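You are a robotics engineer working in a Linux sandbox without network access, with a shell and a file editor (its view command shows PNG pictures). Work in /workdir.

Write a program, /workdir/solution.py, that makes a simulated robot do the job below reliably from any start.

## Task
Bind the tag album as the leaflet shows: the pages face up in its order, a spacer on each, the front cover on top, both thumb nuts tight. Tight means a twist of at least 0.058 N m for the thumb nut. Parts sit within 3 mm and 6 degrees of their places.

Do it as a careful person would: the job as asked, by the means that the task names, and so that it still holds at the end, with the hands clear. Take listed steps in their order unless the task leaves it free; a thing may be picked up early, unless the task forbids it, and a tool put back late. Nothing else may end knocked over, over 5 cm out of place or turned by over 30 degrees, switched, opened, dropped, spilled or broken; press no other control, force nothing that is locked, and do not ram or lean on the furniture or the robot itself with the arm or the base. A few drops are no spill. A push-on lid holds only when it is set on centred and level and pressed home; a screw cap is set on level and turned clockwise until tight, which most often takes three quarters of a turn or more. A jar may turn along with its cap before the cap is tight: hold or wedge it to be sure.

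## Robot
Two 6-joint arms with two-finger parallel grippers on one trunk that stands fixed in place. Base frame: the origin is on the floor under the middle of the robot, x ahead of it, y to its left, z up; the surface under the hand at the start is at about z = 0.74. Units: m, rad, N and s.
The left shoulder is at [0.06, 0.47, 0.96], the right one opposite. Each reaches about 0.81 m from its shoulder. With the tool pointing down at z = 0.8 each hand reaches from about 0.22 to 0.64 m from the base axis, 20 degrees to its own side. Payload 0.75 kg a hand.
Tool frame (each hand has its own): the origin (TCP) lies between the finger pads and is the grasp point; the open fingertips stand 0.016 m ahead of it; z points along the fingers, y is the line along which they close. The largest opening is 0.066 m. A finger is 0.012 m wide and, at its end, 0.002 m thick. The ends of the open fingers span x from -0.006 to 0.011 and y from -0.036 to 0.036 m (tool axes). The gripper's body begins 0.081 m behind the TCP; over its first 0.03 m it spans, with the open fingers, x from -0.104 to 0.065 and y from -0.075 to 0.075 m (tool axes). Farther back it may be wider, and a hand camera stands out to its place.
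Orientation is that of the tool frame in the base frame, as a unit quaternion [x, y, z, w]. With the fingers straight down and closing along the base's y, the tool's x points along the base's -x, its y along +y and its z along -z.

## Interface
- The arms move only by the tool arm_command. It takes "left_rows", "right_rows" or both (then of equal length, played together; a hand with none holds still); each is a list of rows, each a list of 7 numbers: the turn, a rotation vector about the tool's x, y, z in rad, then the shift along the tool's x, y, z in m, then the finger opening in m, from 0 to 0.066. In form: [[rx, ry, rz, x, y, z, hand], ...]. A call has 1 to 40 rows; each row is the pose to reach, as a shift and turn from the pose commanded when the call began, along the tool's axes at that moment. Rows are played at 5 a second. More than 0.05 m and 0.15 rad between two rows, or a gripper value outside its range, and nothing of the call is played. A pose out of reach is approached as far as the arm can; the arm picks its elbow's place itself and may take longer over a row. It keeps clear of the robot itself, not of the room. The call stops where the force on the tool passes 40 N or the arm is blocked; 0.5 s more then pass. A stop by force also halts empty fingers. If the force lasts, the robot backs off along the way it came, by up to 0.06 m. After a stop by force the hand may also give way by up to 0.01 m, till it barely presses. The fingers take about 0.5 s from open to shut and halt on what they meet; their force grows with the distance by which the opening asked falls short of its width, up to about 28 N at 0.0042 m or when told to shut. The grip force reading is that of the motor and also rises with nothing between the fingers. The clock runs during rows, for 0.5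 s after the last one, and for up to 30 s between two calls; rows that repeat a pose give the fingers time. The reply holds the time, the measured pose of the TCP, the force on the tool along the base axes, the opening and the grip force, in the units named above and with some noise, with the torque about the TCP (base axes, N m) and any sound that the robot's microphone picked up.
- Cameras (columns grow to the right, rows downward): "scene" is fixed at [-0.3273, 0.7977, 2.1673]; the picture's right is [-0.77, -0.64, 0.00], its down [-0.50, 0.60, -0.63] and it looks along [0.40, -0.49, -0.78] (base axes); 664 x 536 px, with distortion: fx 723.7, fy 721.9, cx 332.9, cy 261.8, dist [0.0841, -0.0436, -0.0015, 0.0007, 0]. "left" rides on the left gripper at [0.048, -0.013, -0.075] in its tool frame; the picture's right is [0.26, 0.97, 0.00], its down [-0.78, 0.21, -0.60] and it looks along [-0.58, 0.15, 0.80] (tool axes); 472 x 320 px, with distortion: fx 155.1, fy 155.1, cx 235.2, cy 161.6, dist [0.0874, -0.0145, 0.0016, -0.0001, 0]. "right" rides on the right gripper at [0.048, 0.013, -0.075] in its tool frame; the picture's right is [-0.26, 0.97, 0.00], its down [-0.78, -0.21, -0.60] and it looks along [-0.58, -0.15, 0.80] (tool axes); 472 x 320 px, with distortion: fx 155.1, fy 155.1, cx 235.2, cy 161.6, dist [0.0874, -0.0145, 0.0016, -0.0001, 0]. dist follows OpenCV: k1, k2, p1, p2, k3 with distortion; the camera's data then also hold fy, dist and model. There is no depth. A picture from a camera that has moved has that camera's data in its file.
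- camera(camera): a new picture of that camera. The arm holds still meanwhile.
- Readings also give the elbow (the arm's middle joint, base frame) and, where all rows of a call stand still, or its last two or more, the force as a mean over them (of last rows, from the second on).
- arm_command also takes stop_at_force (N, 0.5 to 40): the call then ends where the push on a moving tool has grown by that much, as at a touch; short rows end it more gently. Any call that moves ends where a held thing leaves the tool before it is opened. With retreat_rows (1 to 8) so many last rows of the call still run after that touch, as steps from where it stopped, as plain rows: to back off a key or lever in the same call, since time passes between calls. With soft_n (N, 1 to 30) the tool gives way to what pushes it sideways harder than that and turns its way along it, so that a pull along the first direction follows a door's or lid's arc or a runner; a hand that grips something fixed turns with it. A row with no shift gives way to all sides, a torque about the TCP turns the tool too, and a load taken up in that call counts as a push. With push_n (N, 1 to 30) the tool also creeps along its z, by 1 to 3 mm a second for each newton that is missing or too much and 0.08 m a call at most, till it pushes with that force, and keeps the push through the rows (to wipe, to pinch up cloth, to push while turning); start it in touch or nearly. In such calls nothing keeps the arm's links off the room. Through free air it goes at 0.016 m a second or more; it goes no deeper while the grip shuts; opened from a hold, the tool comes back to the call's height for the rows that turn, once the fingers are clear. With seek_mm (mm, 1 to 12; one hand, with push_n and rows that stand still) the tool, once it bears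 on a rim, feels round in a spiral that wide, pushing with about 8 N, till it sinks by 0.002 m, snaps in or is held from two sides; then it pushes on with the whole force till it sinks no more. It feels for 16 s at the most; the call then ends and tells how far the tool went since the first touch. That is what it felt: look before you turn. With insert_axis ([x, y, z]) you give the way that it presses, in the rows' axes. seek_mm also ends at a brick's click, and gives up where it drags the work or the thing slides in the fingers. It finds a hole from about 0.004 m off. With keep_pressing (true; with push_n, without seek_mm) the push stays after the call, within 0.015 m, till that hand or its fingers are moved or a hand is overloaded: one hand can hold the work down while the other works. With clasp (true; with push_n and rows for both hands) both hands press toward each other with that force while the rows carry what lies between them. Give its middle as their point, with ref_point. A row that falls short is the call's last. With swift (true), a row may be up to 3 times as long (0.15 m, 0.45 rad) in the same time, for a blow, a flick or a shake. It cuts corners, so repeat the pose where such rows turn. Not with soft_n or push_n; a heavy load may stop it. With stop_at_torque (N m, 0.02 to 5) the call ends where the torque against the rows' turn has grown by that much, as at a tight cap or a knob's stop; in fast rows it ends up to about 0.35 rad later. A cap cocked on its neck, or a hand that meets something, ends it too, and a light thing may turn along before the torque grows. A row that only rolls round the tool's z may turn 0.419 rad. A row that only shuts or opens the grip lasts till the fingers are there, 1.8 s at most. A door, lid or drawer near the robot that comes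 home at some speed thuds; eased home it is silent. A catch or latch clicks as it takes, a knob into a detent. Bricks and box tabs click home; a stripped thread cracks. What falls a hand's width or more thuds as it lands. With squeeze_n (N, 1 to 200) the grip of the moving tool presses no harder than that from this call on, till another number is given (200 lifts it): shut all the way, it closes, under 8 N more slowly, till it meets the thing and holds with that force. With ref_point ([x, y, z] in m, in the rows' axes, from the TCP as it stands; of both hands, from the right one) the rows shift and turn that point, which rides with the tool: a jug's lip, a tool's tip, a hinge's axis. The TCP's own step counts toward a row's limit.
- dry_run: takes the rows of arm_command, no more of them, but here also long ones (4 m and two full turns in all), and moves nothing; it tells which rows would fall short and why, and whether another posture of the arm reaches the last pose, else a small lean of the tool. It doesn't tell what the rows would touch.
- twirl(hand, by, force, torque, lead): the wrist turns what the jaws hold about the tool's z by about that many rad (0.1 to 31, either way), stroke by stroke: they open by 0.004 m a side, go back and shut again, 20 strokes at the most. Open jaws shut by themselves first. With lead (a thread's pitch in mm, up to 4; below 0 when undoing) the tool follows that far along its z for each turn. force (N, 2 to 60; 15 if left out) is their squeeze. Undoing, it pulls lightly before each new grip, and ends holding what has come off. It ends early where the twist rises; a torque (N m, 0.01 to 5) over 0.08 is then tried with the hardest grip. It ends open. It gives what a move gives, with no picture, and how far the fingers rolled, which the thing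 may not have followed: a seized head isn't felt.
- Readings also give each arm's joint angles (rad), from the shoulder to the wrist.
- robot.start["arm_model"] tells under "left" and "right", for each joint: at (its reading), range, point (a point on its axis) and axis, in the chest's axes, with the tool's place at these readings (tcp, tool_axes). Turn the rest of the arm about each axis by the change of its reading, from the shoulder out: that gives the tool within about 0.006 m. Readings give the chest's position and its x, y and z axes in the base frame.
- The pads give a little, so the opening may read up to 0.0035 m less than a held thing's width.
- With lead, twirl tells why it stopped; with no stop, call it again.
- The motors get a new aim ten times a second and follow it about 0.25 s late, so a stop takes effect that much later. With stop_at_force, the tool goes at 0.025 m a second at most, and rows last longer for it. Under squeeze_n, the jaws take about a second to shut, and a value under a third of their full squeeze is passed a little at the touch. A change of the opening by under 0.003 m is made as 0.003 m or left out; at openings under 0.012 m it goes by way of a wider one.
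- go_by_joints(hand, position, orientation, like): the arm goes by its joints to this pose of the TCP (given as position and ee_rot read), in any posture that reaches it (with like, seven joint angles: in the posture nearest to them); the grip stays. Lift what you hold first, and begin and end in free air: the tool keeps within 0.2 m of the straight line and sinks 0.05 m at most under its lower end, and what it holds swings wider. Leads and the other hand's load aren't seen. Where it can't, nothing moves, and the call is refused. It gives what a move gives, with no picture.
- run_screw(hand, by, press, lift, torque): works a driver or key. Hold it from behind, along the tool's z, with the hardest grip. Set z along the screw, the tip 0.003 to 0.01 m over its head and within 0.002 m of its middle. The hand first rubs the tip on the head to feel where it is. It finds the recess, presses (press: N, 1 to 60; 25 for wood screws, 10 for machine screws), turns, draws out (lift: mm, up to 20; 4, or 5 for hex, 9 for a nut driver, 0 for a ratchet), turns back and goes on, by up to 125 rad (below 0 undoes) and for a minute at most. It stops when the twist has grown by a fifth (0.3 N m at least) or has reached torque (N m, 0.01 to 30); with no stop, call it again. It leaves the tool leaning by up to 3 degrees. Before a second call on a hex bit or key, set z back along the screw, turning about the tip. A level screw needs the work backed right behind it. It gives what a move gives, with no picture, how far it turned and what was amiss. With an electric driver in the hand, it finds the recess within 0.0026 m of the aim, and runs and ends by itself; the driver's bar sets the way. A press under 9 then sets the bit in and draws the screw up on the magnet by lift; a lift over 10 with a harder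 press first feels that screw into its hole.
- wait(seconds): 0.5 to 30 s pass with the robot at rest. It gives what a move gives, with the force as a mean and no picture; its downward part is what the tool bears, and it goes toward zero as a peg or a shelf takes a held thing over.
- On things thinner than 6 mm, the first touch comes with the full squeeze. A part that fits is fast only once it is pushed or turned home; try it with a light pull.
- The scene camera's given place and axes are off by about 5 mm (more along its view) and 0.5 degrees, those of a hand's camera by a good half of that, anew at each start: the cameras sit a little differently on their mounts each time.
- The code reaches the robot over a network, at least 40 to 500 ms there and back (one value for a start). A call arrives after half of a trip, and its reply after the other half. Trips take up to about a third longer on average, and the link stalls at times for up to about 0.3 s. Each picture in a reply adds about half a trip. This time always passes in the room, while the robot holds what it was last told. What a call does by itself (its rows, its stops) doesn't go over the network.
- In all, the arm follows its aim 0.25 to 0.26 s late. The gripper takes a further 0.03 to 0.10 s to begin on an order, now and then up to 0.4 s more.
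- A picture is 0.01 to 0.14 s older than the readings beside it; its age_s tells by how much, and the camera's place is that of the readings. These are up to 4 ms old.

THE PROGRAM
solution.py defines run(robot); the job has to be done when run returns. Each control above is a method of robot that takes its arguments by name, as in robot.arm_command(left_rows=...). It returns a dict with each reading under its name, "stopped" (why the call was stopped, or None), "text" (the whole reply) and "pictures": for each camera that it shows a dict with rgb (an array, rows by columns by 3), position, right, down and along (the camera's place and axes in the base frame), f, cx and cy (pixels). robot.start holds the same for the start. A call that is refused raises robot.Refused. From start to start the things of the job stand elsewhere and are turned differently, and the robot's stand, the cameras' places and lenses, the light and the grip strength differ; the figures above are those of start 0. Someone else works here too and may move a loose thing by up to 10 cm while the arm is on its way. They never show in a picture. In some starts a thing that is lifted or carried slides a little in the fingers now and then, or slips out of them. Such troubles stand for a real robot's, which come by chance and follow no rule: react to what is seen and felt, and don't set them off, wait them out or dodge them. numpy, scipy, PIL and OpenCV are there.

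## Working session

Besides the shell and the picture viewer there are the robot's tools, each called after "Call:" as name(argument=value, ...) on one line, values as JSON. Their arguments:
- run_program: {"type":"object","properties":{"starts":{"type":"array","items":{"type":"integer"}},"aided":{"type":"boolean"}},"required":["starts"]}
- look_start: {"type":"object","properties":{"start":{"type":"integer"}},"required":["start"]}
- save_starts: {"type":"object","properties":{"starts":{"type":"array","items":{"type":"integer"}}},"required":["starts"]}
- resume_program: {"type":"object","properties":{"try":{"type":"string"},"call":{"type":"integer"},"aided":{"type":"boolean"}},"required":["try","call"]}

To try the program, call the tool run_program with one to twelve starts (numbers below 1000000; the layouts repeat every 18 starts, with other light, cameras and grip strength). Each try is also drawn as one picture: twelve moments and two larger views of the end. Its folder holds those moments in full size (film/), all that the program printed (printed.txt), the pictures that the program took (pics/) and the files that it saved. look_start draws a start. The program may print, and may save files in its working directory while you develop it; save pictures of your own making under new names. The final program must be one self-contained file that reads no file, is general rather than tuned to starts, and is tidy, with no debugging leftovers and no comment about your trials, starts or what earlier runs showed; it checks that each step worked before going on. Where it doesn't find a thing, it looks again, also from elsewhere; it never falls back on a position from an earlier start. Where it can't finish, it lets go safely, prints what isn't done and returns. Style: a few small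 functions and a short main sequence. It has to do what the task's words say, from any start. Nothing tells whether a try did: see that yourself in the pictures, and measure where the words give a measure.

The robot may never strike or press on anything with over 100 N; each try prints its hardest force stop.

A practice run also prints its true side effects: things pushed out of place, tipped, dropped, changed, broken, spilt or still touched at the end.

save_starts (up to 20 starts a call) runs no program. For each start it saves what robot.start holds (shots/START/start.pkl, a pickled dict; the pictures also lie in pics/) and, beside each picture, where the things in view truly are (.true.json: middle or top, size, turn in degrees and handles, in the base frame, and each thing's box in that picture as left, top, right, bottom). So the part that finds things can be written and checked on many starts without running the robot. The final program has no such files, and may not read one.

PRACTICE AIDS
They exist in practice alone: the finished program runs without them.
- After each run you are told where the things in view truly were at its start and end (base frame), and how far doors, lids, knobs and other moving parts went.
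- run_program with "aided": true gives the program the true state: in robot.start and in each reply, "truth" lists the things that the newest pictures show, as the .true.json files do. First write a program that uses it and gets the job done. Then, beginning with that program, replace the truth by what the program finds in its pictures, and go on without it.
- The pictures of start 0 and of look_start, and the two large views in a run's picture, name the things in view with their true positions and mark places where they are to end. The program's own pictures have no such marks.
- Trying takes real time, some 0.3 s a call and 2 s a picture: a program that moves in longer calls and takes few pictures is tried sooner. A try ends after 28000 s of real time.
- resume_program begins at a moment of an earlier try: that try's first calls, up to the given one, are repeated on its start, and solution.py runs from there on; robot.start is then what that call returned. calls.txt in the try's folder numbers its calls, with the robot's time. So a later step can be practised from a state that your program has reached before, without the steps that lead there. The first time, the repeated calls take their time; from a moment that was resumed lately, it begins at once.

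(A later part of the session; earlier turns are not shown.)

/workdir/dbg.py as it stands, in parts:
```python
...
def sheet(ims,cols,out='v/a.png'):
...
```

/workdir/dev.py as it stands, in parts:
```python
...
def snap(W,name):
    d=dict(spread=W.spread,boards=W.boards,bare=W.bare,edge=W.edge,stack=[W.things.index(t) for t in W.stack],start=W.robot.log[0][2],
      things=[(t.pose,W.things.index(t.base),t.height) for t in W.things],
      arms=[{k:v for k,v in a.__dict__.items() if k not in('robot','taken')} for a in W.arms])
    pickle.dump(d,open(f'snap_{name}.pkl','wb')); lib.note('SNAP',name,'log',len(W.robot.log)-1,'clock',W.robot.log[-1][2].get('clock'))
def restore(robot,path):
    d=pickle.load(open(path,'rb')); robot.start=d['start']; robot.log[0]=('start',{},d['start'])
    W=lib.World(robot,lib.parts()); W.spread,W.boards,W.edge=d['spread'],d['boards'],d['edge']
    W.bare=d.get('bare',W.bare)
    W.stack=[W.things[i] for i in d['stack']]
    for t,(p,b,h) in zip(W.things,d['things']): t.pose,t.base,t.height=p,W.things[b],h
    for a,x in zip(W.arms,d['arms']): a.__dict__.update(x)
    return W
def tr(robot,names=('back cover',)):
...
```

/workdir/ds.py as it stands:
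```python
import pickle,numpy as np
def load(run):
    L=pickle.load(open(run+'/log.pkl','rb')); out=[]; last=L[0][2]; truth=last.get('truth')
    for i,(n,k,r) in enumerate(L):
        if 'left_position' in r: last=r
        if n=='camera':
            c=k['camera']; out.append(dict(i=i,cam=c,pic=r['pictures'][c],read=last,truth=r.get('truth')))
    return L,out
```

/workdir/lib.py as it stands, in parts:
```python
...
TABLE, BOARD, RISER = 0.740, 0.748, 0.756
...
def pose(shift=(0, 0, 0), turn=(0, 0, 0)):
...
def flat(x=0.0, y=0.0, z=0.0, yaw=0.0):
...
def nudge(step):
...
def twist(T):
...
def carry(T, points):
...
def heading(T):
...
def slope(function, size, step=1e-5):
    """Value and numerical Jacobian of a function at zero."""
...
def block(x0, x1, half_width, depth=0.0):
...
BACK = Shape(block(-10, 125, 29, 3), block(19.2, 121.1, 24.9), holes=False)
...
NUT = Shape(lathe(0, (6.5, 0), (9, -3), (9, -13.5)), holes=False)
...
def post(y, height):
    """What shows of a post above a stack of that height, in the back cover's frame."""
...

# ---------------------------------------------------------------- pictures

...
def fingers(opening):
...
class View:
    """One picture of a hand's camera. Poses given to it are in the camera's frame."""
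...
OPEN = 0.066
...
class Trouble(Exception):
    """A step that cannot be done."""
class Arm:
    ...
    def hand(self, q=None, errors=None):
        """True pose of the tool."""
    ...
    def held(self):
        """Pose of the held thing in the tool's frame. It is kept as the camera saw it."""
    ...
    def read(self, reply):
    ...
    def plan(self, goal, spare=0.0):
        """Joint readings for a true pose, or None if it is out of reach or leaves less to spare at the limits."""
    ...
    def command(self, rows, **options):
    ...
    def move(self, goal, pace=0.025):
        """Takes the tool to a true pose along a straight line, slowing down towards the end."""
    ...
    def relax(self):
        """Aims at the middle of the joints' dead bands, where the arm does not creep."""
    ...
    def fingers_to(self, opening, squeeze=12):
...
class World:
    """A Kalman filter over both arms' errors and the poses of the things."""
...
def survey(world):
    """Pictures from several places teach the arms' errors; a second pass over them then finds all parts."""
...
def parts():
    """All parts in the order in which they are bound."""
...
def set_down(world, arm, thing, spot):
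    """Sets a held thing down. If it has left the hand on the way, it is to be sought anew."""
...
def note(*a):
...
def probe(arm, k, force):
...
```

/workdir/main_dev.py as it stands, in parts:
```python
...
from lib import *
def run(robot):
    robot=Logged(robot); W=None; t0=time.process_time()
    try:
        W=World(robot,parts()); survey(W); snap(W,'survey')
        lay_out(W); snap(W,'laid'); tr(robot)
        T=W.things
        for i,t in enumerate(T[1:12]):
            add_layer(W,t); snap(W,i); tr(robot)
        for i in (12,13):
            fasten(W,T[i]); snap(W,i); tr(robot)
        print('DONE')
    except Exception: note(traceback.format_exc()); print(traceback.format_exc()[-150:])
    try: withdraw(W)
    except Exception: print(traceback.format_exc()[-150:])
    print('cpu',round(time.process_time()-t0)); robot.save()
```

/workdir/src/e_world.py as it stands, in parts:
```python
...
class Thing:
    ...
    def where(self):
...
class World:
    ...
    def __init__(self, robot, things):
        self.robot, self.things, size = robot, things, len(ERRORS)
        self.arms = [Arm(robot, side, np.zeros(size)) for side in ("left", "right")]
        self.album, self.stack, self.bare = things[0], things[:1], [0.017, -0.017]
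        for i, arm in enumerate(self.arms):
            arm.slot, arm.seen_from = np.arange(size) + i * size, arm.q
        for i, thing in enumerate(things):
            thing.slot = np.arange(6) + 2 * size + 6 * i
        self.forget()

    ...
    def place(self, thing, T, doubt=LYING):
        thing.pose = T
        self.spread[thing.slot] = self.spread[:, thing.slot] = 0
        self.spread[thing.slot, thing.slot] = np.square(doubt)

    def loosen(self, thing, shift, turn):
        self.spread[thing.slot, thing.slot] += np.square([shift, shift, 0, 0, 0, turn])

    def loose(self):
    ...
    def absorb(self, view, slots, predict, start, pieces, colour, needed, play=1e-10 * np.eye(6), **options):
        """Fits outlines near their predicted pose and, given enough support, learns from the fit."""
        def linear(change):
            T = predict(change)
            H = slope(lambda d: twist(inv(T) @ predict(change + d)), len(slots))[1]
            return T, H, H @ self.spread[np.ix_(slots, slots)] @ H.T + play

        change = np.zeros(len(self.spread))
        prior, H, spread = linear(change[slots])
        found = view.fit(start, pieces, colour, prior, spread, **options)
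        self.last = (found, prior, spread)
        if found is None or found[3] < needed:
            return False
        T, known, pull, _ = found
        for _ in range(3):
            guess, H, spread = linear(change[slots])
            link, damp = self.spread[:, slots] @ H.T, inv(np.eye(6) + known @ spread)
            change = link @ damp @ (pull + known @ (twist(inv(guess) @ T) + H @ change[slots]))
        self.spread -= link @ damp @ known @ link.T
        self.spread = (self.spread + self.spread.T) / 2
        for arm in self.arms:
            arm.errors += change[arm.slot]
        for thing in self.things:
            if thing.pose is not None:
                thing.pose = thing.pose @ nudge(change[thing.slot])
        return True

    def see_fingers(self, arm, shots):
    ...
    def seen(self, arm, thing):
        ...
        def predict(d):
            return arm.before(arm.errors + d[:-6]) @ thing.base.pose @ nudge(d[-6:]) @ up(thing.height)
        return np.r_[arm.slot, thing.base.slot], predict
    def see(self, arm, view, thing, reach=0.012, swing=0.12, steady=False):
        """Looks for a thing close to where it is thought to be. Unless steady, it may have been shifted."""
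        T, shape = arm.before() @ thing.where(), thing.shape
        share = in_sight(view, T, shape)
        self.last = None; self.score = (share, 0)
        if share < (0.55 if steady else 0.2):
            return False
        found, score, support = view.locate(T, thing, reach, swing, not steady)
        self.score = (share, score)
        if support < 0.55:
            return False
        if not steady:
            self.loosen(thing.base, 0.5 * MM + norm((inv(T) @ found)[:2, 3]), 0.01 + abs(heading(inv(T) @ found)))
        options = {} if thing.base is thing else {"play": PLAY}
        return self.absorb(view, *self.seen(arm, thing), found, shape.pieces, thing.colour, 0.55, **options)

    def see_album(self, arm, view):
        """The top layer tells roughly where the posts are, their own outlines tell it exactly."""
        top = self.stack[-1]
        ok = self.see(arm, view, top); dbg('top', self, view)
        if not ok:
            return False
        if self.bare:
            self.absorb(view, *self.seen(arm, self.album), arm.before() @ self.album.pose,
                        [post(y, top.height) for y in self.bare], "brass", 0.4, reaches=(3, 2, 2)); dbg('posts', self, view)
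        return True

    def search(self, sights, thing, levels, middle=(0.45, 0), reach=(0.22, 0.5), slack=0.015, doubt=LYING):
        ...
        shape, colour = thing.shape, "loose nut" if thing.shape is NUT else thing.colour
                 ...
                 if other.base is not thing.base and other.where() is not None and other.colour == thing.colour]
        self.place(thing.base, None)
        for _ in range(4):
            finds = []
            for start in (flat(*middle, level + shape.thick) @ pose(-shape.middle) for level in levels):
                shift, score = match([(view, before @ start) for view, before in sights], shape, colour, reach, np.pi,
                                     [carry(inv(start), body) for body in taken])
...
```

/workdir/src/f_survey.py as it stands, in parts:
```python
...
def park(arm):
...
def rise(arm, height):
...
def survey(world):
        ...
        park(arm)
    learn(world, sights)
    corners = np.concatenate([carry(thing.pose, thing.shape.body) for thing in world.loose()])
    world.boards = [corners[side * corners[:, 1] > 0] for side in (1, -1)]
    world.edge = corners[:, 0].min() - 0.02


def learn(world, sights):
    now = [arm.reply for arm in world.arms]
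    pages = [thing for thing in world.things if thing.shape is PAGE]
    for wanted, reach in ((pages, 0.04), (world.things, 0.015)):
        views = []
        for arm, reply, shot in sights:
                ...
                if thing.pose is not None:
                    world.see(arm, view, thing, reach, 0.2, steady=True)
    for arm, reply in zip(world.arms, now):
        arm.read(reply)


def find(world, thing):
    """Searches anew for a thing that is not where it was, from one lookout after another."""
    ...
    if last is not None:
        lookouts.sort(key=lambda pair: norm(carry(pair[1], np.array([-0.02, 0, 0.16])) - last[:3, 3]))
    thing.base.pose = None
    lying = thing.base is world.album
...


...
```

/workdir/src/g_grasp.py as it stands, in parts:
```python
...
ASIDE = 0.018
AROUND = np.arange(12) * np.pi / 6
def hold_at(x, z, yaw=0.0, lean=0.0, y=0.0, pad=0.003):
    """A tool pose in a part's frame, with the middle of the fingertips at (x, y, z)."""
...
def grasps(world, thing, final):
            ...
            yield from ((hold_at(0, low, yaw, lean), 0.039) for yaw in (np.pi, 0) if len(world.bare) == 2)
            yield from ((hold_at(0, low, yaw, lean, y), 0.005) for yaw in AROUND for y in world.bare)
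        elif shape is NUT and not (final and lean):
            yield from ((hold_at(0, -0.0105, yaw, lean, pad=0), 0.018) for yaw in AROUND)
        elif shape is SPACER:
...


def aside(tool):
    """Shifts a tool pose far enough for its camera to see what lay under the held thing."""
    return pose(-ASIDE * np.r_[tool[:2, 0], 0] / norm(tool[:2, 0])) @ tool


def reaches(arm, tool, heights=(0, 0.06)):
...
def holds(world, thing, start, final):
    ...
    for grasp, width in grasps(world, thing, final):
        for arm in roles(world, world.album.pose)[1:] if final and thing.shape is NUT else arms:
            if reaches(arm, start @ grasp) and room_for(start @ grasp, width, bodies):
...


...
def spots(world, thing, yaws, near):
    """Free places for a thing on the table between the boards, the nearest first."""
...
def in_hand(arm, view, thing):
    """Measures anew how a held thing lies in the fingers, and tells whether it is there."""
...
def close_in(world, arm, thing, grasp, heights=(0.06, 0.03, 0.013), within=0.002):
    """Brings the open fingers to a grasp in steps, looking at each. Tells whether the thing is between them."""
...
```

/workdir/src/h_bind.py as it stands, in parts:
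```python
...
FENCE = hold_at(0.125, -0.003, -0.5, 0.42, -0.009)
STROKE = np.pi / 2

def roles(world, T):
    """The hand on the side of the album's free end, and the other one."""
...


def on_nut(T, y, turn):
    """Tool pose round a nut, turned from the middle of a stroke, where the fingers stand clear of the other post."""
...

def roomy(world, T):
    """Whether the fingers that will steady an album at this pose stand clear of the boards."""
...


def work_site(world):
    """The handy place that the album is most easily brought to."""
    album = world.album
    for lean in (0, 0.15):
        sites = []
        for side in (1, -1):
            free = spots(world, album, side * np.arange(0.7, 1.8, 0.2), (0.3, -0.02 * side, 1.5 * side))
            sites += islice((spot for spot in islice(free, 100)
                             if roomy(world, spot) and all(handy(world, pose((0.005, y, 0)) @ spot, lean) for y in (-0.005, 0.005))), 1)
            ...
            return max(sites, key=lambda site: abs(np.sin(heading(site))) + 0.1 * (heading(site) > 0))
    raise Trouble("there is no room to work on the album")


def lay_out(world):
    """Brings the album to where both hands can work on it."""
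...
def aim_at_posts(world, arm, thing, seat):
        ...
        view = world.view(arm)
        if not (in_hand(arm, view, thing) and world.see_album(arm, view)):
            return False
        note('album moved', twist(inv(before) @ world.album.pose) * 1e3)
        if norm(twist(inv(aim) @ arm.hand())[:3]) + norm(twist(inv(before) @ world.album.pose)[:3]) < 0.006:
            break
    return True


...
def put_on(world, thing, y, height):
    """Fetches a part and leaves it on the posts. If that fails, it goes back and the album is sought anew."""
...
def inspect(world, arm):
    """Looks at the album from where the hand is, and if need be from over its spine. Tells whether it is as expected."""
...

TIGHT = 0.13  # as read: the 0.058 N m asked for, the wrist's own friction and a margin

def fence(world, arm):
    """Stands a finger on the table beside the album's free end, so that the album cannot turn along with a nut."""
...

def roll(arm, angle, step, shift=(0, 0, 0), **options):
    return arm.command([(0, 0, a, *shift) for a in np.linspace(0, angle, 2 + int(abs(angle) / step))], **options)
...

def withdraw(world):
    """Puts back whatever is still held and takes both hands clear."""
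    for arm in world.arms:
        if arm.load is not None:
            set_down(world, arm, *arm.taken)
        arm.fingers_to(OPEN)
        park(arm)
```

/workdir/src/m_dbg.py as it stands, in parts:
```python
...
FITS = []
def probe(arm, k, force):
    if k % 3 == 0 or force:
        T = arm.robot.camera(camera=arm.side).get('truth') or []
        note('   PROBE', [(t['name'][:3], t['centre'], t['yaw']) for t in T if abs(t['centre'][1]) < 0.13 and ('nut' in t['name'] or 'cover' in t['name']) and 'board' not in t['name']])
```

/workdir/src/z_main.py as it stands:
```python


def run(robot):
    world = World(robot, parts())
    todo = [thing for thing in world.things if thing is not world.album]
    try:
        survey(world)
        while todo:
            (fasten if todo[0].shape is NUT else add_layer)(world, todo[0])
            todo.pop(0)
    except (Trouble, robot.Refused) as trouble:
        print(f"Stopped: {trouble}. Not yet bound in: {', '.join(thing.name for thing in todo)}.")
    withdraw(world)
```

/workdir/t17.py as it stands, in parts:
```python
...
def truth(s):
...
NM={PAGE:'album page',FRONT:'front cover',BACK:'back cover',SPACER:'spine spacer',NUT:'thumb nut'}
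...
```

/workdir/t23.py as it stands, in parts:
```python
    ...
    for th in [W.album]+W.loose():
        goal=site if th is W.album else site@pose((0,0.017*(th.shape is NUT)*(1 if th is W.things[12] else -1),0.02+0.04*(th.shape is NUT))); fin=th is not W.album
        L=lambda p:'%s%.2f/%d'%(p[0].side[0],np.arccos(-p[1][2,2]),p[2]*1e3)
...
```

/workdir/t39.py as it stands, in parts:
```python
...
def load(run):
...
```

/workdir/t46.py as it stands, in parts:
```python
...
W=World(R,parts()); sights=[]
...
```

View /workdir/v/a.png

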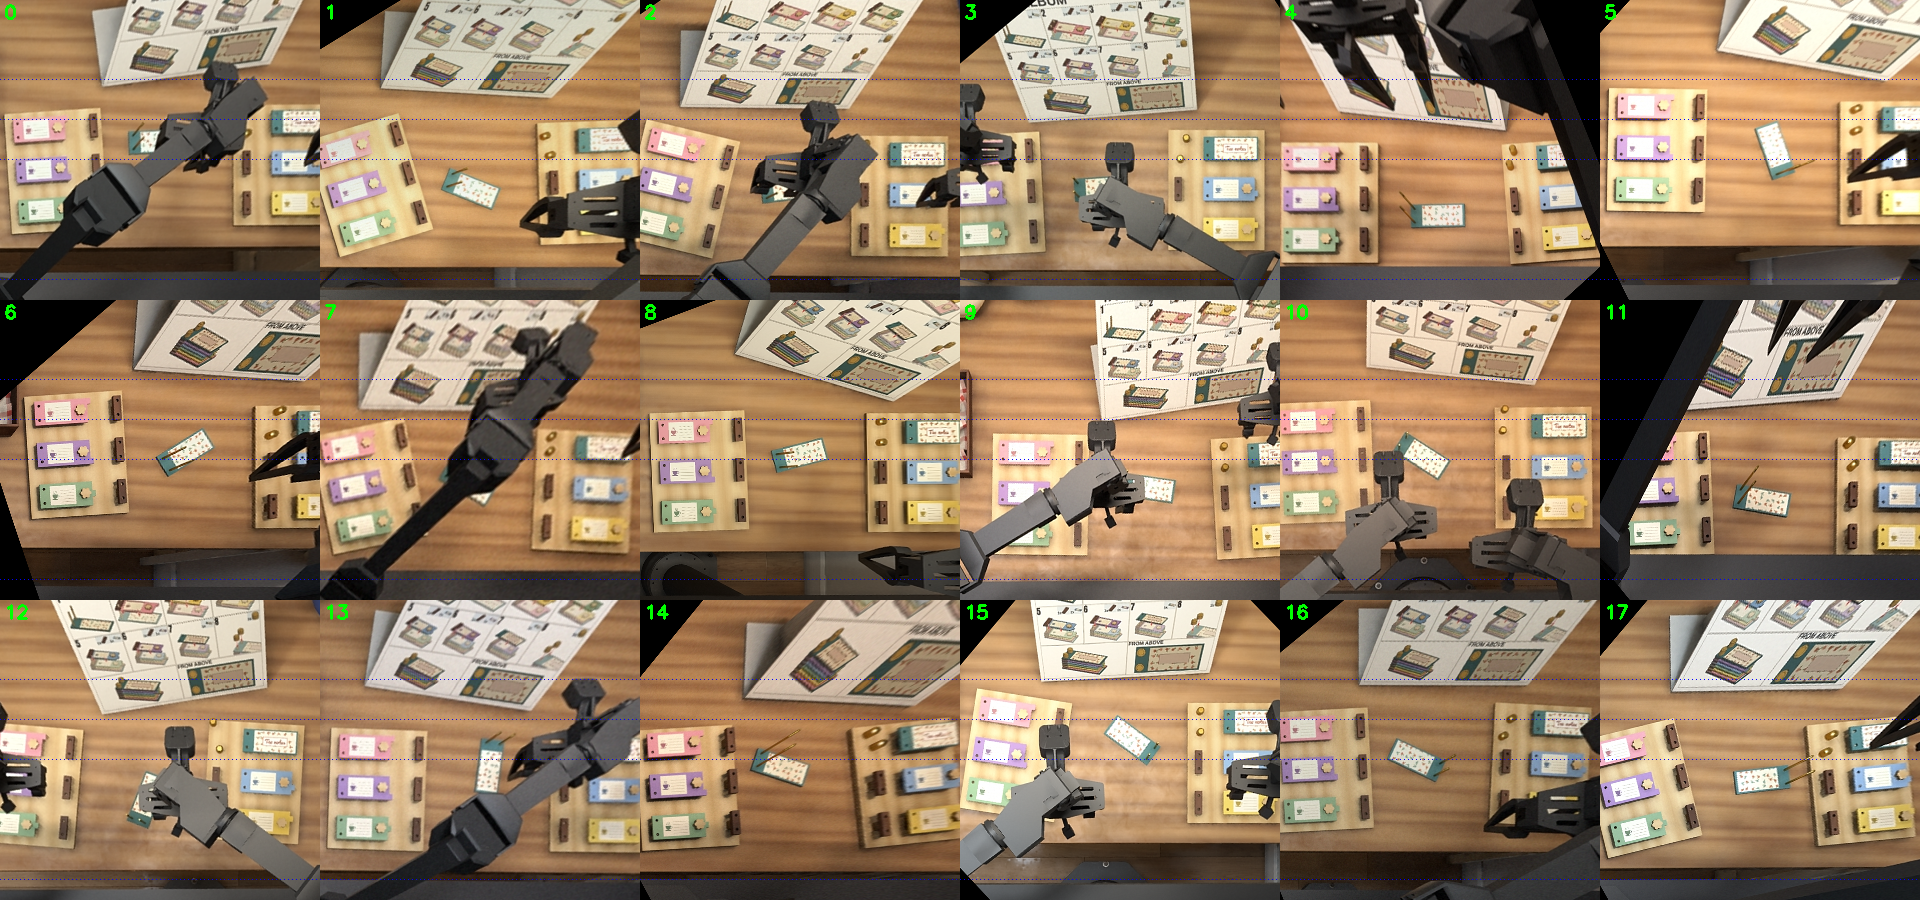

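```bash
cd /workdir; grep -nE "plan|SNAP|find|STOP|set down" runs/035_start9/trace.txt | tail -22 | cut -c1-120; python3 - <<'P'
import pickle,numpy as np
from scipy.spatial.transform import Rotation as R
for run in ('035_start9',):
  L=pickle.load(open(f'runs/{run}/log.pkl','rb')); last=None
  for i,(n,k,r) in enumerate(L):
    lf=[t for t in r.get('truth') or [] if 'leaf' in t['name']]
    if lf and (lf[0]['centre'],lf[0]['yaw'])!=last: last=(lf[0]['centre'],lf[0]['yaw']); print(i,'LEAF',last)
    if 758<i<786 and n!='camera':
        M=R.from_quat(r['right_ee_rot']).as_matrix()
        print(i,len(k.get('right_rows',[])),np.round(r['right_position'],3),'x',M[:,0].round(2),'z',M[:,2].round(2),r['right_wrist_force'],r['right_elbow'])
import glob
for f in sorted(glob.glob('runs/03[45]_*/log.pkl')):
  L=pickle.load(open(f,'rb')); S=[]
  for n,k,r in L:
    for t in r.get('truth') or []:
        if 'leaf' in t['name'] and (t['centre'],t['yaw']) not in S: S.append((t['centre'],t['yaw']))
  print(f[5:16],S[:1],S[-1:] if len(S)>1 else '')
P
```

```text
344:SNAP 5 log 363 clock None
346:plan blue page right 0.06 [0.0, 0.0, 0.0] False
387:SNAP 6 log 404 clock None
389:plan spacer left 0.06 [0.0, 0.3, 0.0] False
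431:SNAP 7 log 445 clock None
433:plan purple page left 0.06 [0.0, 0.0, 0.0] False
482:SNAP 8 log 493 clock None
484:plan spacer right 0.06 [0.0, 0.3, 0.0] False
529:SNAP 9 log 537 clock None
531:plan front cover right 0.06 [0.0, 0.0, 0.0] False
572:SNAP 10 log 576 clock None
574:plan thumb nut right 0.02 [0.0, 0.0, 0.0] False
669:STOPPED 744 stopped in row 7 (right hand): the torque grew by the amount asked; the commanded pose is now the measur
678:SNAP 12 log 756 clock None
680:plan thumb nut right 0.02 [0.0, -0.45, 0.0] [0.42, -0.1, 0.75, 0.0, 0.0, 0.0]
685:find thumb nut True 0.78
686:plan thumb nut right 0.02 [0.0, -0.45, 0.0] [0.42, -0.1, 0.75, 0.0, 0.0, 0.0]
701:find thumb nut False 0.27
702:find thumb nut True 0.83
703:plan thumb nut right 0.02 [0.0, 0.0, 0.0] False
793:STOPPED 958 stopped in row 8 (right hand): the torque grew by the amount asked; the commanded pose is now the measur
799:SNAP 13 log 968 clock None
0 LEAF ([0.712, -0.142, 0.873], -82.0)
759 8 [ 0.634 -0.191  0.828] x [-0.9   0.09 -0.42] z [ 0.43 -0.   -0.9 ] [13.7, 8.6, -2.9] [0.3, -0.333, 1.092]
761 LEAF ([0.713, -0.142, 0.873], -82.0)
761 8 [ 0.637 -0.193  0.804] x [-0.9   0.09 -0.43] z [ 0.43  0.   -0.9 ] [-2.1, -0.1, 7.0] [0.304, -0.3321, 1.0819]
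763 LEAF ([0.726, -0.139, 0.873], -81.0)
763 7 [ 0.636 -0.191  0.78 ] x [-0.9   0.05 -0.43] z [ 0.43  0.01 -0.9 ] [-9.1, -3.2, 7.2] [0.3078, -0.33, 1.071]
765 11 [ 0.637 -0.192  0.84 ] x [-0.9   0.06 -0.43] z [ 0.43  0.01 -0.9 ] [0.8, 1.1, -4.3] [0.2989, -0.3361, 1.0971]
766 19 [ 0.48  -0.205  0.896] x [-0.06 -1.   -0.02] z [-0.01  0.02 -1.  ] [9.4, 5.6, -1.0] [0.2381, -0.3601, 1.183]
768 19 [ 0.648 -0.184  0.827] x [-0.9   0.05 -0.42] z [ 0.42  0.   -0.91] [-10.2, -3.9, 1.4] [0.308, -0.329, 1.0689]
770 7 [ 0.644 -0.188  0.804] x [-0.9   0.13 -0.42] z [ 0.42 -0.01 -0.91] [0.5, 1.4, 2.7] [0.309, -0.329, 1.0679]
772 LEAF ([0.729, -0.138, 0.873], -81.0)
772 6 [ 0.645 -0.185  0.795] x [-0.87  0.23 -0.44] z [ 0.44 -0.04 -0.9 ] [-7.8, -3.3, 6.3] [0.3102, -0.3238, 1.0589]
774 LEAF ([0.734, -0.136, 0.873], -81.0)
774 4 [ 0.649 -0.184  0.793] x [-0.85  0.28 -0.44] z [ 0.45 -0.03 -0.89] [-4.4, -1.0, 6.1] [0.3109, -0.3241, 1.057]
775 LEAF ([0.736, -0.136, 0.873], -81.0)
775 4 [ 0.648 -0.186  0.789] x [-0.85  0.3  -0.43] z [ 0.44 -0.04 -0.9 ] [-15.2, -7.3, 5.8] [0.3121, -0.323, 1.0531]
776 LEAF ([0.738, -0.136, 0.873], -81.0)
776 4 [ 0.649 -0.186  0.788] x [-0.85  0.32 -0.43] z [ 0.44 -0.03 -0.9 ] [-13.4, -5.1, 6.3] [0.312, -0.3239, 1.0519]
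777 LEAF ([0.74, -0.135, 0.873], -81.0)
777 4 [ 0.65  -0.185  0.786] x [-0.84  0.33 -0.43] z [ 0.45 -0.03 -0.89] [-4.6, -0.7, 5.8] [0.3131, -0.3241, 1.051]
778 4 [ 0.65  -0.186  0.784] x [-0.84  0.33 -0.43] z [ 0.44 -0.03 -0.9 ] [1.6, 1.4, 5.0] [0.3131, -0.323, 1.05]
779 LEAF ([0.741, -0.135, 0.873], -81.0)
779 4 [ 0.649 -0.186  0.782] x [-0.84  0.33 -0.43] z [ 0.44 -0.03 -0.9 ] [3.0, 2.1, 6.1] [0.3129, -0.323, 1.0491]
780 LEAF ([0.743, -0.135, 0.873], -80.0)
780 4 [ 0.649 -0.186  0.778] x [-0.84  0.33 -0.42] z [ 0.44 -0.04 -0.9 ] [-15.2, -8.3, 7.2] [0.3141, -0.3231, 1.0461]
781 4 [ 0.649 -0.186  0.778] x [-0.84  0.33 -0.42] z [ 0.44 -0.03 -0.9 ] [-8.0, -2.5, 7.6] [0.3141, -0.3231, 1.0461]
782 LEAF ([0.744, -0.134, 0.873], -80.0)
782 4 [ 0.649 -0.186  0.776] x [-0.84  0.33 -0.42] z [ 0.44 -0.03 -0.9 ] [-3.2, -1.2, 6.5] [0.314, -0.323, 1.0449]
784 LEAF ([0.745, -0.134, 0.873], -80.0)
784 10 [ 0.65  -0.186  0.837] x [-0.84  0.34 -0.42] z [ 0.43 -0.03 -0.9 ] [-0.1, 0.8, -4.7] [0.3071, -0.3279, 1.07]
785 21 [ 0.482 -0.206  0.894] x [-0.06 -1.   -0.02] z [ 0.    0.02 -1.  ] [9.8, 6.4, -2.8] [0.238, -0.3601, 1.1829]
034_start0/ [([0.797, -0.048, 0.873], -83.0)] 
034_start1/ [([0.752, 0.047, 0.873], -94.0)] 
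034_start3/ [([0.705, 0.021, 0.873], -85.0)] 
034_start9/ [([0.712, -0.142, 0.873], -82.0)] 
035_start0/ [([0.797, -0.048, 0.873], -83.0)] 
035_start1/ [([0.752, 0.047, 0.873], -94.0)] 
035_start10 [([0.8, -0.028, 0.873], -97.0)] 
035_start12 [([0.746, -0.057, 0.873], -81.0)] 
035_start13 [([0.751, 0.07, 0.873], -98.0)] 
035_start15 [([0.785, -0.015, 0.873], -87.0)] 
035_start16 [] 
035_start2/ [([0.74, 0.09, 0.873], -90.0)] 
035_start5/ [([0.809, -0.103, 0.873], -101.0)] 
035_start6/ [([0.795, -0.139, 0.873], -94.0)] 
035_start8/ [([0.808, -0.073, 0.873], -107.0)] 
035_start9/ [([0.712, -0.142, 0.873], -82.0)] [([0.745, -0.134, 0.873], -80.0)]
```

```bash
cd /workdir; grep -n "find" runs/035_start13/trace.txt | tail -15 | tr '\n' ' '; python3 - <<'P'
import pickle,cv2,numpy as np
from lib import *
from dbg import sheet
L=pickle.load(open('runs/035_start13/log.pkl','rb'))
C=[i for i,l in enumerate(L) if l[0]=='camera'][-14:]; ims=[]
for i in C[:4]:
    sh=list(L[i][2]['pictures'].values())[0]; v=View(sh); im=np.asarray(sh['rgb']).copy(); cv2.putText(im,str(i),(4,18),0,0.6,(0,255,0),2)
    ims+=[im,(np.stack([v.maps['white'],v.maps['teal'],v.maps['black']],-1)*255).astype(np.uint8)]
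sheet(ims,4)
P
```

```text
725:find front cover False 0.34 726:find front cover False 0.17 727:find front cover False 0.18 728:find front cover False 0.14 729:find front cover False 0.17 730:find front cover False 0.03 731:find front cover False 0.03 732:find front cover False 0.12 733:find front cover False 0.24 734:find front cover False 0.01 735:find front cover False 0.07 736:find front cover False 0.27 737:find front cover False 0.11 746:    find(world, world.album) 748:  File "/workdir/lib.py", line 713, in find 
```

View /workdir/v/a.png

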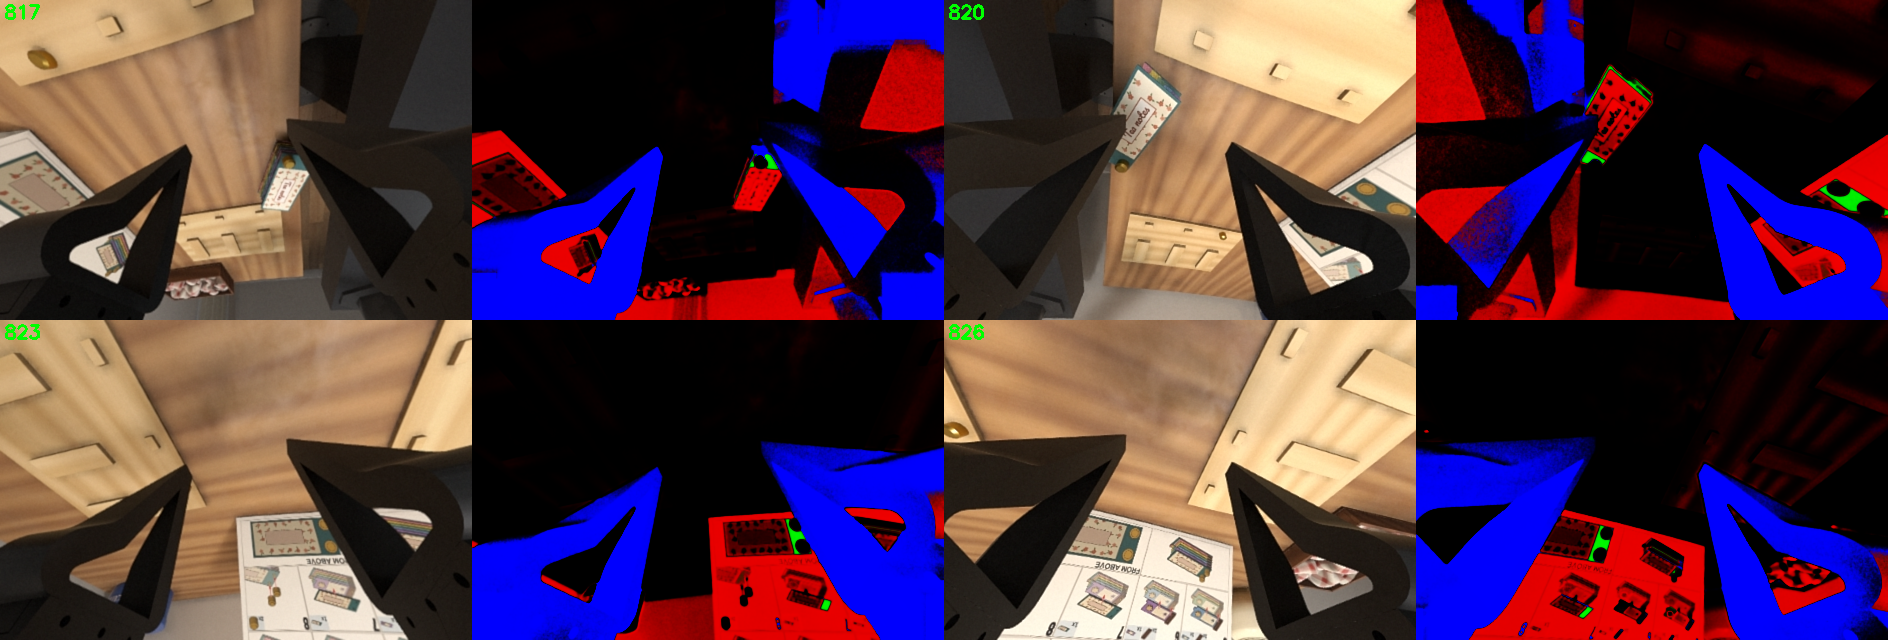

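```bash
cd /workdir; cp -r src src_035; python3 - <<'P'
import re
def sub(f,a,b,n=1):
    s=open('src/'+f).read(); assert s.count(a)>=1,(f,a); assert n==0 or s.count(a)==n,(f,a,s.count(a)); open('src/'+f,'w').write(s.replace(a,b))
# 1 invariant filter
sub('e_world.py','''        self.spread[thing.slot, thing.slot] = np.square(doubt)

    def loosen(self, thing, shift, turn):
        self.spread[thing.slot, thing.slot] += np.square([shift, shift, 0, 0, 0, turn])
''','''        if T is not None:
            self.loosen(thing, doubt)

    def loosen(self, thing, doubt):
        """Adds doubt in a thing's own axes. It is kept in the room's, where a turn of the whole scene stays unseen."""
        link = slope(lambda d: twist(thing.pose @ nudge(d) @ inv(thing.pose)), 6)[1] * doubt
        self.spread[np.ix_(thing.slot, thing.slot)] += link @ link.T

    def correct(self, change):
        for arm in self.arms:
            arm.errors += change[arm.slot]
        for thing in self.things:
            if thing.pose is not None:
                thing.pose = nudge(change[thing.slot]) @ thing.pose
''')
sub('e_world.py','''        def linear(change):
            T = predict(change)
            H = slope(lambda d: twist(inv(T) @ predict(change + d)), len(slots))[1]
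''','''        def linear():
            T = predict(np.zeros(len(slots)))
            H = slope(lambda d: twist(inv(T) @ predict(d)), len(slots))[1]
''')
sub('e_world.py','''        change = np.zeros(len(self.spread))
        prior, H, spread = linear(change[slots])
''','''        prior, _, spread = linear()
''')
sub('e_world.py','''        T, known, pull, _ = found
        for _ in range(3):
            guess, H, spread = linear(change[slots])
''','''        T, known, pull, _ = found
        done = np.zeros(len(self.spread))
        for _ in range(3):
            guess, H, spread = linear()
''')
sub('e_world.py','''            change = link @ damp @ (pull + known @ (twist(inv(guess) @ T) + H @ change[slots]))
''','''            change = link @ damp @ (pull + known @ (twist(inv(guess) @ T) + H @ done[slots]))
            self.correct(change - done)
            done = change
''')
sub('e_world.py','''        for arm in self.arms:
            arm.errors += change[arm.slot]
        for thing in self.things:
            if thing.pose is not None:
                thing.pose = thing.pose @ nudge(change[thing.slot])
        return True
''','''        return True
''')
sub('e_world.py','@ thing.base.pose @ nudge(d[-6:]) @ up(thing.height)','@ nudge(d[-6:]) @ thing.where()')
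sub('e_world.py','''            self.loosen(thing.base, 0.5 * MM + norm((inv(T) @ found)[:2, 3]), 0.01 + abs(heading(inv(T) @ found)))
''','''            shift = 0.5 * MM + norm((inv(T) @ found)[:2, 3])
            self.loosen(thing.base, [shift, shift, 0, 0, 0, 0.01 + abs(heading(inv(T) @ found))])
''')
# 2 second look at the posts
sub('e_world.py','def see_album(self, arm, view):','def see_album(self, arm, view, reach=0.012):')
sub('e_world.py','ok = self.see(arm, view, top);','ok = self.see(arm, view, top, reach);')
sub('g_grasp.py','def aside(tool):','def aside(tool, distance=ASIDE):')
sub('g_grasp.py','pose(-ASIDE * np.r_','pose(-distance * np.r_')
sub('h_bind.py','''    for _ in range(4):
        before = world.album.pose
        aim = aside(before @ up(0.008) @ seat @ inv(arm.held()))
''','''    seen = True
    for _ in range(5):
        before, wide = world.album.pose, 1 if seen else 2
        aim = aside(before @ up(0.008 * wide) @ seat @ inv(arm.held()), ASIDE * wide)
''')
sub('h_bind.py','''        if not (in_hand(arm, view, thing) and world.see_album(arm, view)):
            return False
        note('album moved', twist(inv(before) @ world.album.pose) * 1e3)
        if norm(twist(inv(aim) @ arm.hand())[:3]) + norm(twist(inv(before) @ world.album.pose)[:3]) < 0.006:
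            break
    return True
''','''        if not in_hand(arm, view, thing):
            return False
        seen = world.see_album(arm, view, 0.012 * wide)
        note('album moved', seen, twist(inv(before) @ world.album.pose) * 1e3)
        settled = norm(twist(inv(aim) @ arm.hand())[:3]) + norm(twist(inv(before) @ world.album.pose)[:3]) < 0.006
        if seen and settled and wide == 1 or not seen and wide == 2:
            break
    return seen
''')
# 3 the leaflet
sub('e_world.py','''things[0], things[:1], [0.017, -0.017]
''','''things[0], things[:1], [-0.017, 0.017]
        self.boards, self.edge, self.leaflet = [], 0.2, 0.7
''')
sub('e_world.py','''        self.place(thing.base, None)
        for _ in range(4):''','''        taken.append(block(0, 400, 800) + (self.leaflet, 0, 0))
        self.place(thing.base, None)
        for _ in range(4):''')
sub('f_survey.py','''    learn(world, sights)
    corners = np.concatenate([carry(thing.pose, thing.shape.body) for thing in world.loose()])
    world.boards = [corners[side * corners[:, 1] > 0] for side in (1, -1)]
    world.edge = corners[:, 0].min() - 0.02
''','''    learn(world, sights)


def map_table(world):
    """The parts mark out the two boards, with the table's edge before them and the leaflet's drawings behind."""
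    corners = np.concatenate([carry(thing.pose, thing.shape.body) for thing in world.loose()] + [np.zeros((0, 3))])
    world.boards = [corners[side * corners[:, 1] > 0] for side in (1, -1)]
    if not all(len(board) > 7 for board in world.boards):
        raise Trouble("the parts are nowhere to be seen")
    world.edge, world.leaflet = corners[:, 0].min() - 0.02, corners[:, 0].max() + 0.055
''')
sub('f_survey.py','''                    world.see(arm, view, thing, reach, 0.2, steady=True)
''','''                    world.see(arm, view, thing, reach, 0.2, steady=True)
        map_table(world)
''')
# 5 near lookouts
sub('f_survey.py','''        lookouts.sort(key=lambda pair: norm(carry(pair[1], np.array([-0.02, 0, 0.16])) - last[:3, 3]))
''','''        middle = carry(last, thing.shape.middle)
        above = flat(max(middle[0] - 0.04, 0.26), middle[1], 0.91) @ DOWN
        lookouts += [(arm, above) for arm in world.arms if arm.plan(above, 0.2) is not None]
        lookouts.sort(key=lambda pair: norm(carry(pair[1], np.array([-0.04, 0, 0.16])) - middle))
''')
# positive heading only
sub('g_grasp.py','roles(world, world.album.pose)[1:]','[world.worker]')
sub('e_world.py','''        self.album, self.stack''','''        self.helper, self.worker = self.arms
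        self.album, self.stack''')
sub('g_grasp.py','''            yield from ((hold_at(0, low, yaw, lean, y), 0.005) for yaw in AROUND for y in world.bare)
''','''            yield from ((hold_at(0, low, yaw, lean, y), 0.005) for yaw in AROUND for y in world.bare)
            yield from ((hold_at(0, low, yaw, lean), 0.052) for yaw in (np.pi, 0) if not world.bare)
''')
s=open('src/h_bind.py').read()
a,b=s.index('def roles('),s.index('def roomy(')
s=s[:a]+'''def on_nut(y, turn):
    """Tool pose round a nut, turned from the middle of a stroke, where the fingers stand clear of the other post."""
    return hold_at(0, 0.043, turn - np.pi / 2, y=y, pad=MM)


def handy(world, T, lean=0.15):
    """Whether the helper has the album's free end and the worker its spine, both leaning by no more than that."""
    jobs = [(world.helper, FENCE), (world.helper, hold_at(0, 0.003, 0, lean))]
    jobs += [(world.worker, hold_at(0.025 + ASIDE, 0.003, 0, -lean))]
    jobs += [(world.worker, tool) for y in (-0.02, 0.02) for tool in (hold_at(0, 0.04, 0, y=y), on_nut(y, 0))]
    return heading(T) > 0 and all(reaches(arm, T @ tool) for arm, tool in jobs)


'''+s[b:]
a,b=s.index('    album = world.album\n    for lean in (0, 0.15)'),s.index('    raise Trouble("there is no room')
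s=s[:a]+'''    for lean in (0, 0.15):
        for spot in islice(spots(world, world.album, np.arange(0.7, 1.8, 0.2), (0.3, -0.02, 1.5)), 100):
            if roomy(world, spot) and all(handy(world, pose((0.005, y, 0)) @ spot, lean) for y in (-0.005, 0.005)):
                return spot
'''+s[b:]
s=s.replace('''TIGHT = 0.13  # as read: the 0.058 N m asked for, the wrist's own friction and a margin''','''TIGHT = 0.08  # the 0.058 N m asked for and a margin''')
a,b=s.index('def roll('),s.index('def withdraw(')
s=s[:a]+'''def roll(arm, angle, step, shift=(0, 0, 0), pause=0, **options):
    angles = np.r_[np.zeros(pause), np.linspace(0, angle, 2 + int(abs(angle) / step))]
    return arm.command([(0, 0, a, *shift) for a in angles], **options)


def on_flats(arm):
    return 0.0145 < arm.width < 0.02


def resists(arm, angle):
    """Turns the nut between the fingers. Tells whether its twist, counted from standstill, stops them."""
    stopped = roll(arm, angle, 0.14, pause=3, stop_at_torque=TIGHT)
    return "torque" in (stopped or "") and on_flats(arm)


def screw_down(world, y, stroke):
    """Turns a nut stroke by stroke. Gives the number of strokes if it has become tight."""
    arm, start = world.worker, world.album.pose @ on_nut(y, stroke / 2)
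    for count in range(1, 45):
        back = twist(inv(arm.hand()) @ start)
        roll(arm, back[5], 0.4, 0.4 * back[:3])
        arm.fingers_to(0.0, 200)
        note('stroke', count, back[:3] * 1e3, arm.width * 1e3)
        if count == 1 and MM < arm.width < 0.007:
            world.bare.insert(0, y)
        tight = on_flats(arm) and resists(arm, stroke) and resists(arm, 0.3)
        lost = not on_flats(arm)
        arm.fingers_to(0.027); probe(arm, count, tight or lost or stroke < 1)
        if tight or lost:
            return None if lost else count
    return None


def tighten(world, y, stroke):
    """One hand keeps the album from turning while the other screws down the nut on a post."""
    album, helper, worker, count = world.album, world.helper, world.worker, None
    if not inspect(world, worker):
        find(world, album)
        lay_out(world)
    if fence(world, helper):
        worker.grip = 0.027
        if close_in(world, worker, album, on_nut(y, -np.sign(y) * 0.3), (0.06, 0.022)):
            worker.relax()
            count = screw_down(world, y, stroke)
        rise(worker, 0.86)
        helper.move(pose(carry(flat(yaw=heading(album.pose)), np.array([0.02, -0.008, 0.02]))) @ helper.hand())
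    park(helper)
    note('tighten', y, count)
    return count


def fasten(world, nut):
    y = world.bare[0]
    for _ in range(5):
        if y in world.bare:
            put_on(world, nut, y, POST + 0.007)
            world.bare.remove(y)
        if tighten(world, y, STROKE):
            return
    raise Trouble("a thumb nut is not tight")


def even_up(world):
    """Each nut presses the stack away from under the other, so they take turns till one is tight at once."""
    y = -0.017
    for _ in range(8):
        count = tighten(world, y, STROKE / 2)
        if count == 1:
            return
        y = -y if count else y
    raise Trouble("the thumb nuts do not stay tight")


'''+s[b:]
open('src/h_bind.py','w').write(s)
P
grep -n "on_nut\|roles" src/*.py; git diff --no-index --stat src_035 src 2>/dev/null | tail -1
```

```text
src/h_bind.py:9:def on_nut(y, turn):
src/h_bind.py:18:    jobs += [(world.worker, tool) for y in (-0.02, 0.02) for tool in (hold_at(0, 0.04, 0, y=y), on_nut(y, 0))]
src/h_bind.py:187:    arm, start = world.worker, world.album.pose @ on_nut(y, stroke / 2)
src/h_bind.py:211:        if close_in(world, worker, album, on_nut(y, -np.sign(y) * 0.3), (0.06, 0.022)):
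```

```bash
cd /workdir; sed -i 's/on_nut(y, -np.sign(y) \* 0.3)/on_nut(y, -stroke \/ 2)/' src/h_bind.py; python3 - <<'P'
s=open('src/h_bind.py').read()
a=s.index('def withdraw(')
s=s[:a]+'''def withdraw(world):
    """Puts back whatever is still held and takes both hands clear."""
    for arm in world.arms:
        with suppress(Trouble, world.robot.Refused):
            if arm.load is not None:
                set_down(world, arm, *arm.taken)
            arm.fingers_to(OPEN)
            park(arm)
'''
open('src/h_bind.py','w').write(s)
s=open('src/a_geo.py').read(); open('src/a_geo.py','w').write('from contextlib import suppress\n'+s)
open('src/z_main.py','w').write('''

def run(robot):
    world = World(robot, parts())
    try:
        survey(world)
        for thing in world.things[1:]:
            (fasten if thing.shape is NUT else add_layer)(world, thing)
        even_up(world)
    except (Trouble, robot.Refused) as trouble:
        missing = [thing.name for thing in world.things if thing not in world.stack and thing.shape is not NUT]
        print(f"Stopped: {trouble}. Not done: {', '.join(missing + ['tightening the thumb nuts'])}.")
    withdraw(world)
''')
s=open('main_dev.py').read().replace("        print('DONE')","        even_up(W); tr(robot)\n        print('DONE')"); open('main_dev.py','w').write(s)
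s=open('dev.py').read().replace("edge=W.edge,","edge=W.edge,leaflet=W.leaflet,").replace("    W.bare=d.get('bare',W.bare)","    W.bare=sorted(d.get('bare',W.bare)); W.leaflet=d.get('leaflet',0.7)"); open('dev.py','w').write(s)
s=open('src/m_dbg.py').read(); a=s.index('def probe')
s=s[:a]+'''def probe(arm, k, force):
    if k % 6 == 1 or force:
        T = arm.robot.camera(camera=arm.side).get('truth') or []
        T = [t for t in T if abs(t['centre'][1]) < 0.13 and t['centre'][2] > 0.765]; b = [t for t in T if 'cover' in t['name'] and 'board' not in t['name']]
        if b: note('   PROBE', k, 'alb', b[0]['centre'][:2], b[0]['yaw'], [(t['centre'], (t['yaw'] - b[0]['yaw']) % 360) for t in T if 'nut' in t['name']])
'''
open('src/m_dbg.py','w').write(s)
P
sh mk.sh; cat t17.py | head -20; sed -i 's/W.things\[12\] else -1/W.things[13] else -1/; s/W.boards=\[C.*$/map_table(W)/' t23.py; (python3 t23.py > v/t23.txt 2>&1 &) ; python3 t46.py 035_start16; python3 t39.py 035_start9 035_start16 035_start5; cat v/t23.txt
```

```text
import lib,sys,pickle,time,json,glob
from lib import *
from ds import load
from dbg import *
np.set_printoptions(precision=1,suppress=True,linewidth=200)
def truth(s):
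    T=[]
    for f in glob.glob(f'shots/{int(s)%18}/pics/*.true.json'):
        for t in json.load(open(f))['things']:
            if not any(u['centre']==t['centre'] for u in T): T.append(t)
    return T
NM={PAGE:'album page',FRONT:'front cover',BACK:'back cover',SPACER:'spine spacer',NUT:'thumb nut'}
def report(W,TT):
    for th in W.things:
        if th.pose is None: print('MISSING',th.name,end='; '); continue
        c=carry(th.pose,np.array([0.0575*(th.shape.label is not None),0,0]))
        t=min([t for t in TT if t['name']==NM[th.shape]],key=lambda t:norm(c[:2]-t['centre'][:2]))
        dy=(np.degrees(heading(th.pose))-t['yaw']+180)%360-180
        if th.shape is SPACER: dy=(dy+90)%180-90
        print(th.name.split()[0],(c[:2]-t['centre'][:2])*1e3,'' if th.shape is NUT else round(dy),end='; ')
left True [1.   0.73] (np.float64(0.8), array([ 8.8,  8.7,  1.1, -1.4,  0.8, 18.8])) q0 [(np.float64(12.1), np.float64(14.9)), (np.float64(7.2), np.float64(20.0))]
left True [0.85 0.54] (np.float64(0.76), array([-0.2, -0.6, -1.9,  3.1,  3.4, -0.6])) q0 [(np.float64(11.8), np.float64(14.9)), (np.float64(7.2), np.float64(20.0))]
035_start9 ba0.77/4 pi0.80/5 sp0.69/4 ye0.87/1 sp0.66/2 gr0.80/5 sp0.60/4 bl0.76/1 sp0.57/5 pu0.76/5 sp0.56/2 fr0.91/2 th0.61/4 th0.54/3 [[2, 0, -1, -2, 6, 4], [2, -2, 0, -2, 5, 6]] 25
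035_start16 ba0.58/6 pi0.88/7 sp0.69/5 ye0.87/9 sp0.65/7 gr0.84/7 sp0.63/8 bl0.85/11 sp0.62/9 pu0.86/7 sp0.60/10 fr1.02/12 th0.63/10 th0.56/11 [[-1, 1, 1, -4, -2, 5], [1, 0, 0, -5, 1, 2]] 25
035_start5 ba0.64/5 pi0.54/6 sp0.65/4 ye0.85/4 sp0.64/5 gr0.75/4 sp0.59/6 bl0.87/4 sp0.57/5 pu0.74/6 sp0.49/10 fr1.04/4 th0.66/6 th0.47/5 [[2, -3, -6, -4, 3, -3], [0, 0, -1, 3, -3, -3]] 24
0 False 0.31 [34. -2.] 1.5 ['back via 42,9 l0.15/5 l0.00/39', 'thum via 42,-9 r0.15/18 r0.00/18'] 3.3
1 False 0.255 [30. -2.] 1.5 ['l0.00/39', 'thum via 42,-7 r0.15/18 r0.00/18'] 1.7
2 False 0.27 [30. -2.] 1.5 ['l0.00/39'] 0.7
3 False 0.26 [30. -2.] 1.5 ['l0.00/39'] 0.7
4 False 0.239 [30. -2.] 1.5 ['l0.00/39'] 0.7
5 False 0.326 [36. -2.] 1.5 ['r0.00/39', 'spac via 45,10 l0.30/18 l0.15/58', 'thum via 42,-9 r0.15/18 r0.00/18'] 2.9
Traceback (most recent call last):
  File "/workdir/t23.py", line 13, in <module>
    site=work_site(W)
  File "/workdir/lib.py", line 994, in work_site
    raise Trouble("there is no room to work on the album")
lib.Trouble: there is no room to work on the album
```

```bash
cd /workdir; cat > t47.py <<'P'
from t17 import *
def mk(s):
    st=pickle.load(open(f'shots/{s}/start.pkl','rb'))
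    class R: start=st
    W=World(R,parts()); TT=truth(s); used=[]
    for th in W.things:
        t=[t for t in TT if t['name']==NM[th.shape] and t not in used][0]; used.append(t)
        c=t['centre']; th.pose=flat(c[0],c[1],{BACK:TABLE,NUT:BOARD}.get(th.shape,RISER)+th.shape.thick,np.radians(t['yaw']))@pose((-0.0575*(th.shape.label is not None),0,0))
    map_table(W); return W
if __name__=='__main__':
  for s in map(int,sys.argv[1:]):
    W=mk(s); print(s,W.edge,[ (b.min(0)[:2].round(3)*100,b.max(0)[:2].round(3)*100) for b in W.boards])
    n=0
    for i,spot in enumerate(islice(spots(W,W.album,np.arange(0.5,2.2,0.2),(0.3,-0.02,1.5)),600)):
        if roomy(W,spot):
            ok=[lean for lean in (0,0.15,0.3) if all(handy(W,pose((0.005,y,0))@spot,lean) for y in (-0.005,0.005))]
            if ok:
                print('  ',i,spot[:2,3].round(2)*100,round(heading(spot),1),ok); n+=1
                if n>14: break
P
python3 t47.py 6
```

```text
6 0.3238473451825291 [(array([36.6, 10.5]), array([63.8, 32.8])), (array([ 34.4, -44.3]), array([ 61.6, -23.6]))]
   2 [36. -6.] 1.5 [0.3]
   8 [36. -7.] 1.5 [0.3]
   12 [36. -7.] 1.3 [0.3]
   18 [37. -6.] 1.7 [0.3]
   27 [36. -8.] 1.5 [0.3]
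   29 [37. -7.] 1.5 [0.3]
   35 [37. -7.] 1.7 [0.3]
   46 [38. -6.] 1.7 [0.3]
   59 [37. -8.] 1.7 [0.3]
   70 [38. -7.] 1.7 [0.3]
   83 [39. -6.] 1.7 [0.3]
   110 [39. -7.] 1.7 [0.3]
   145 [40. -6.] 1.9 [0.3]
   172 [40. -7.] 1.9 [0.3]
   211 [41. -6.] 1.9 [0.3]
```

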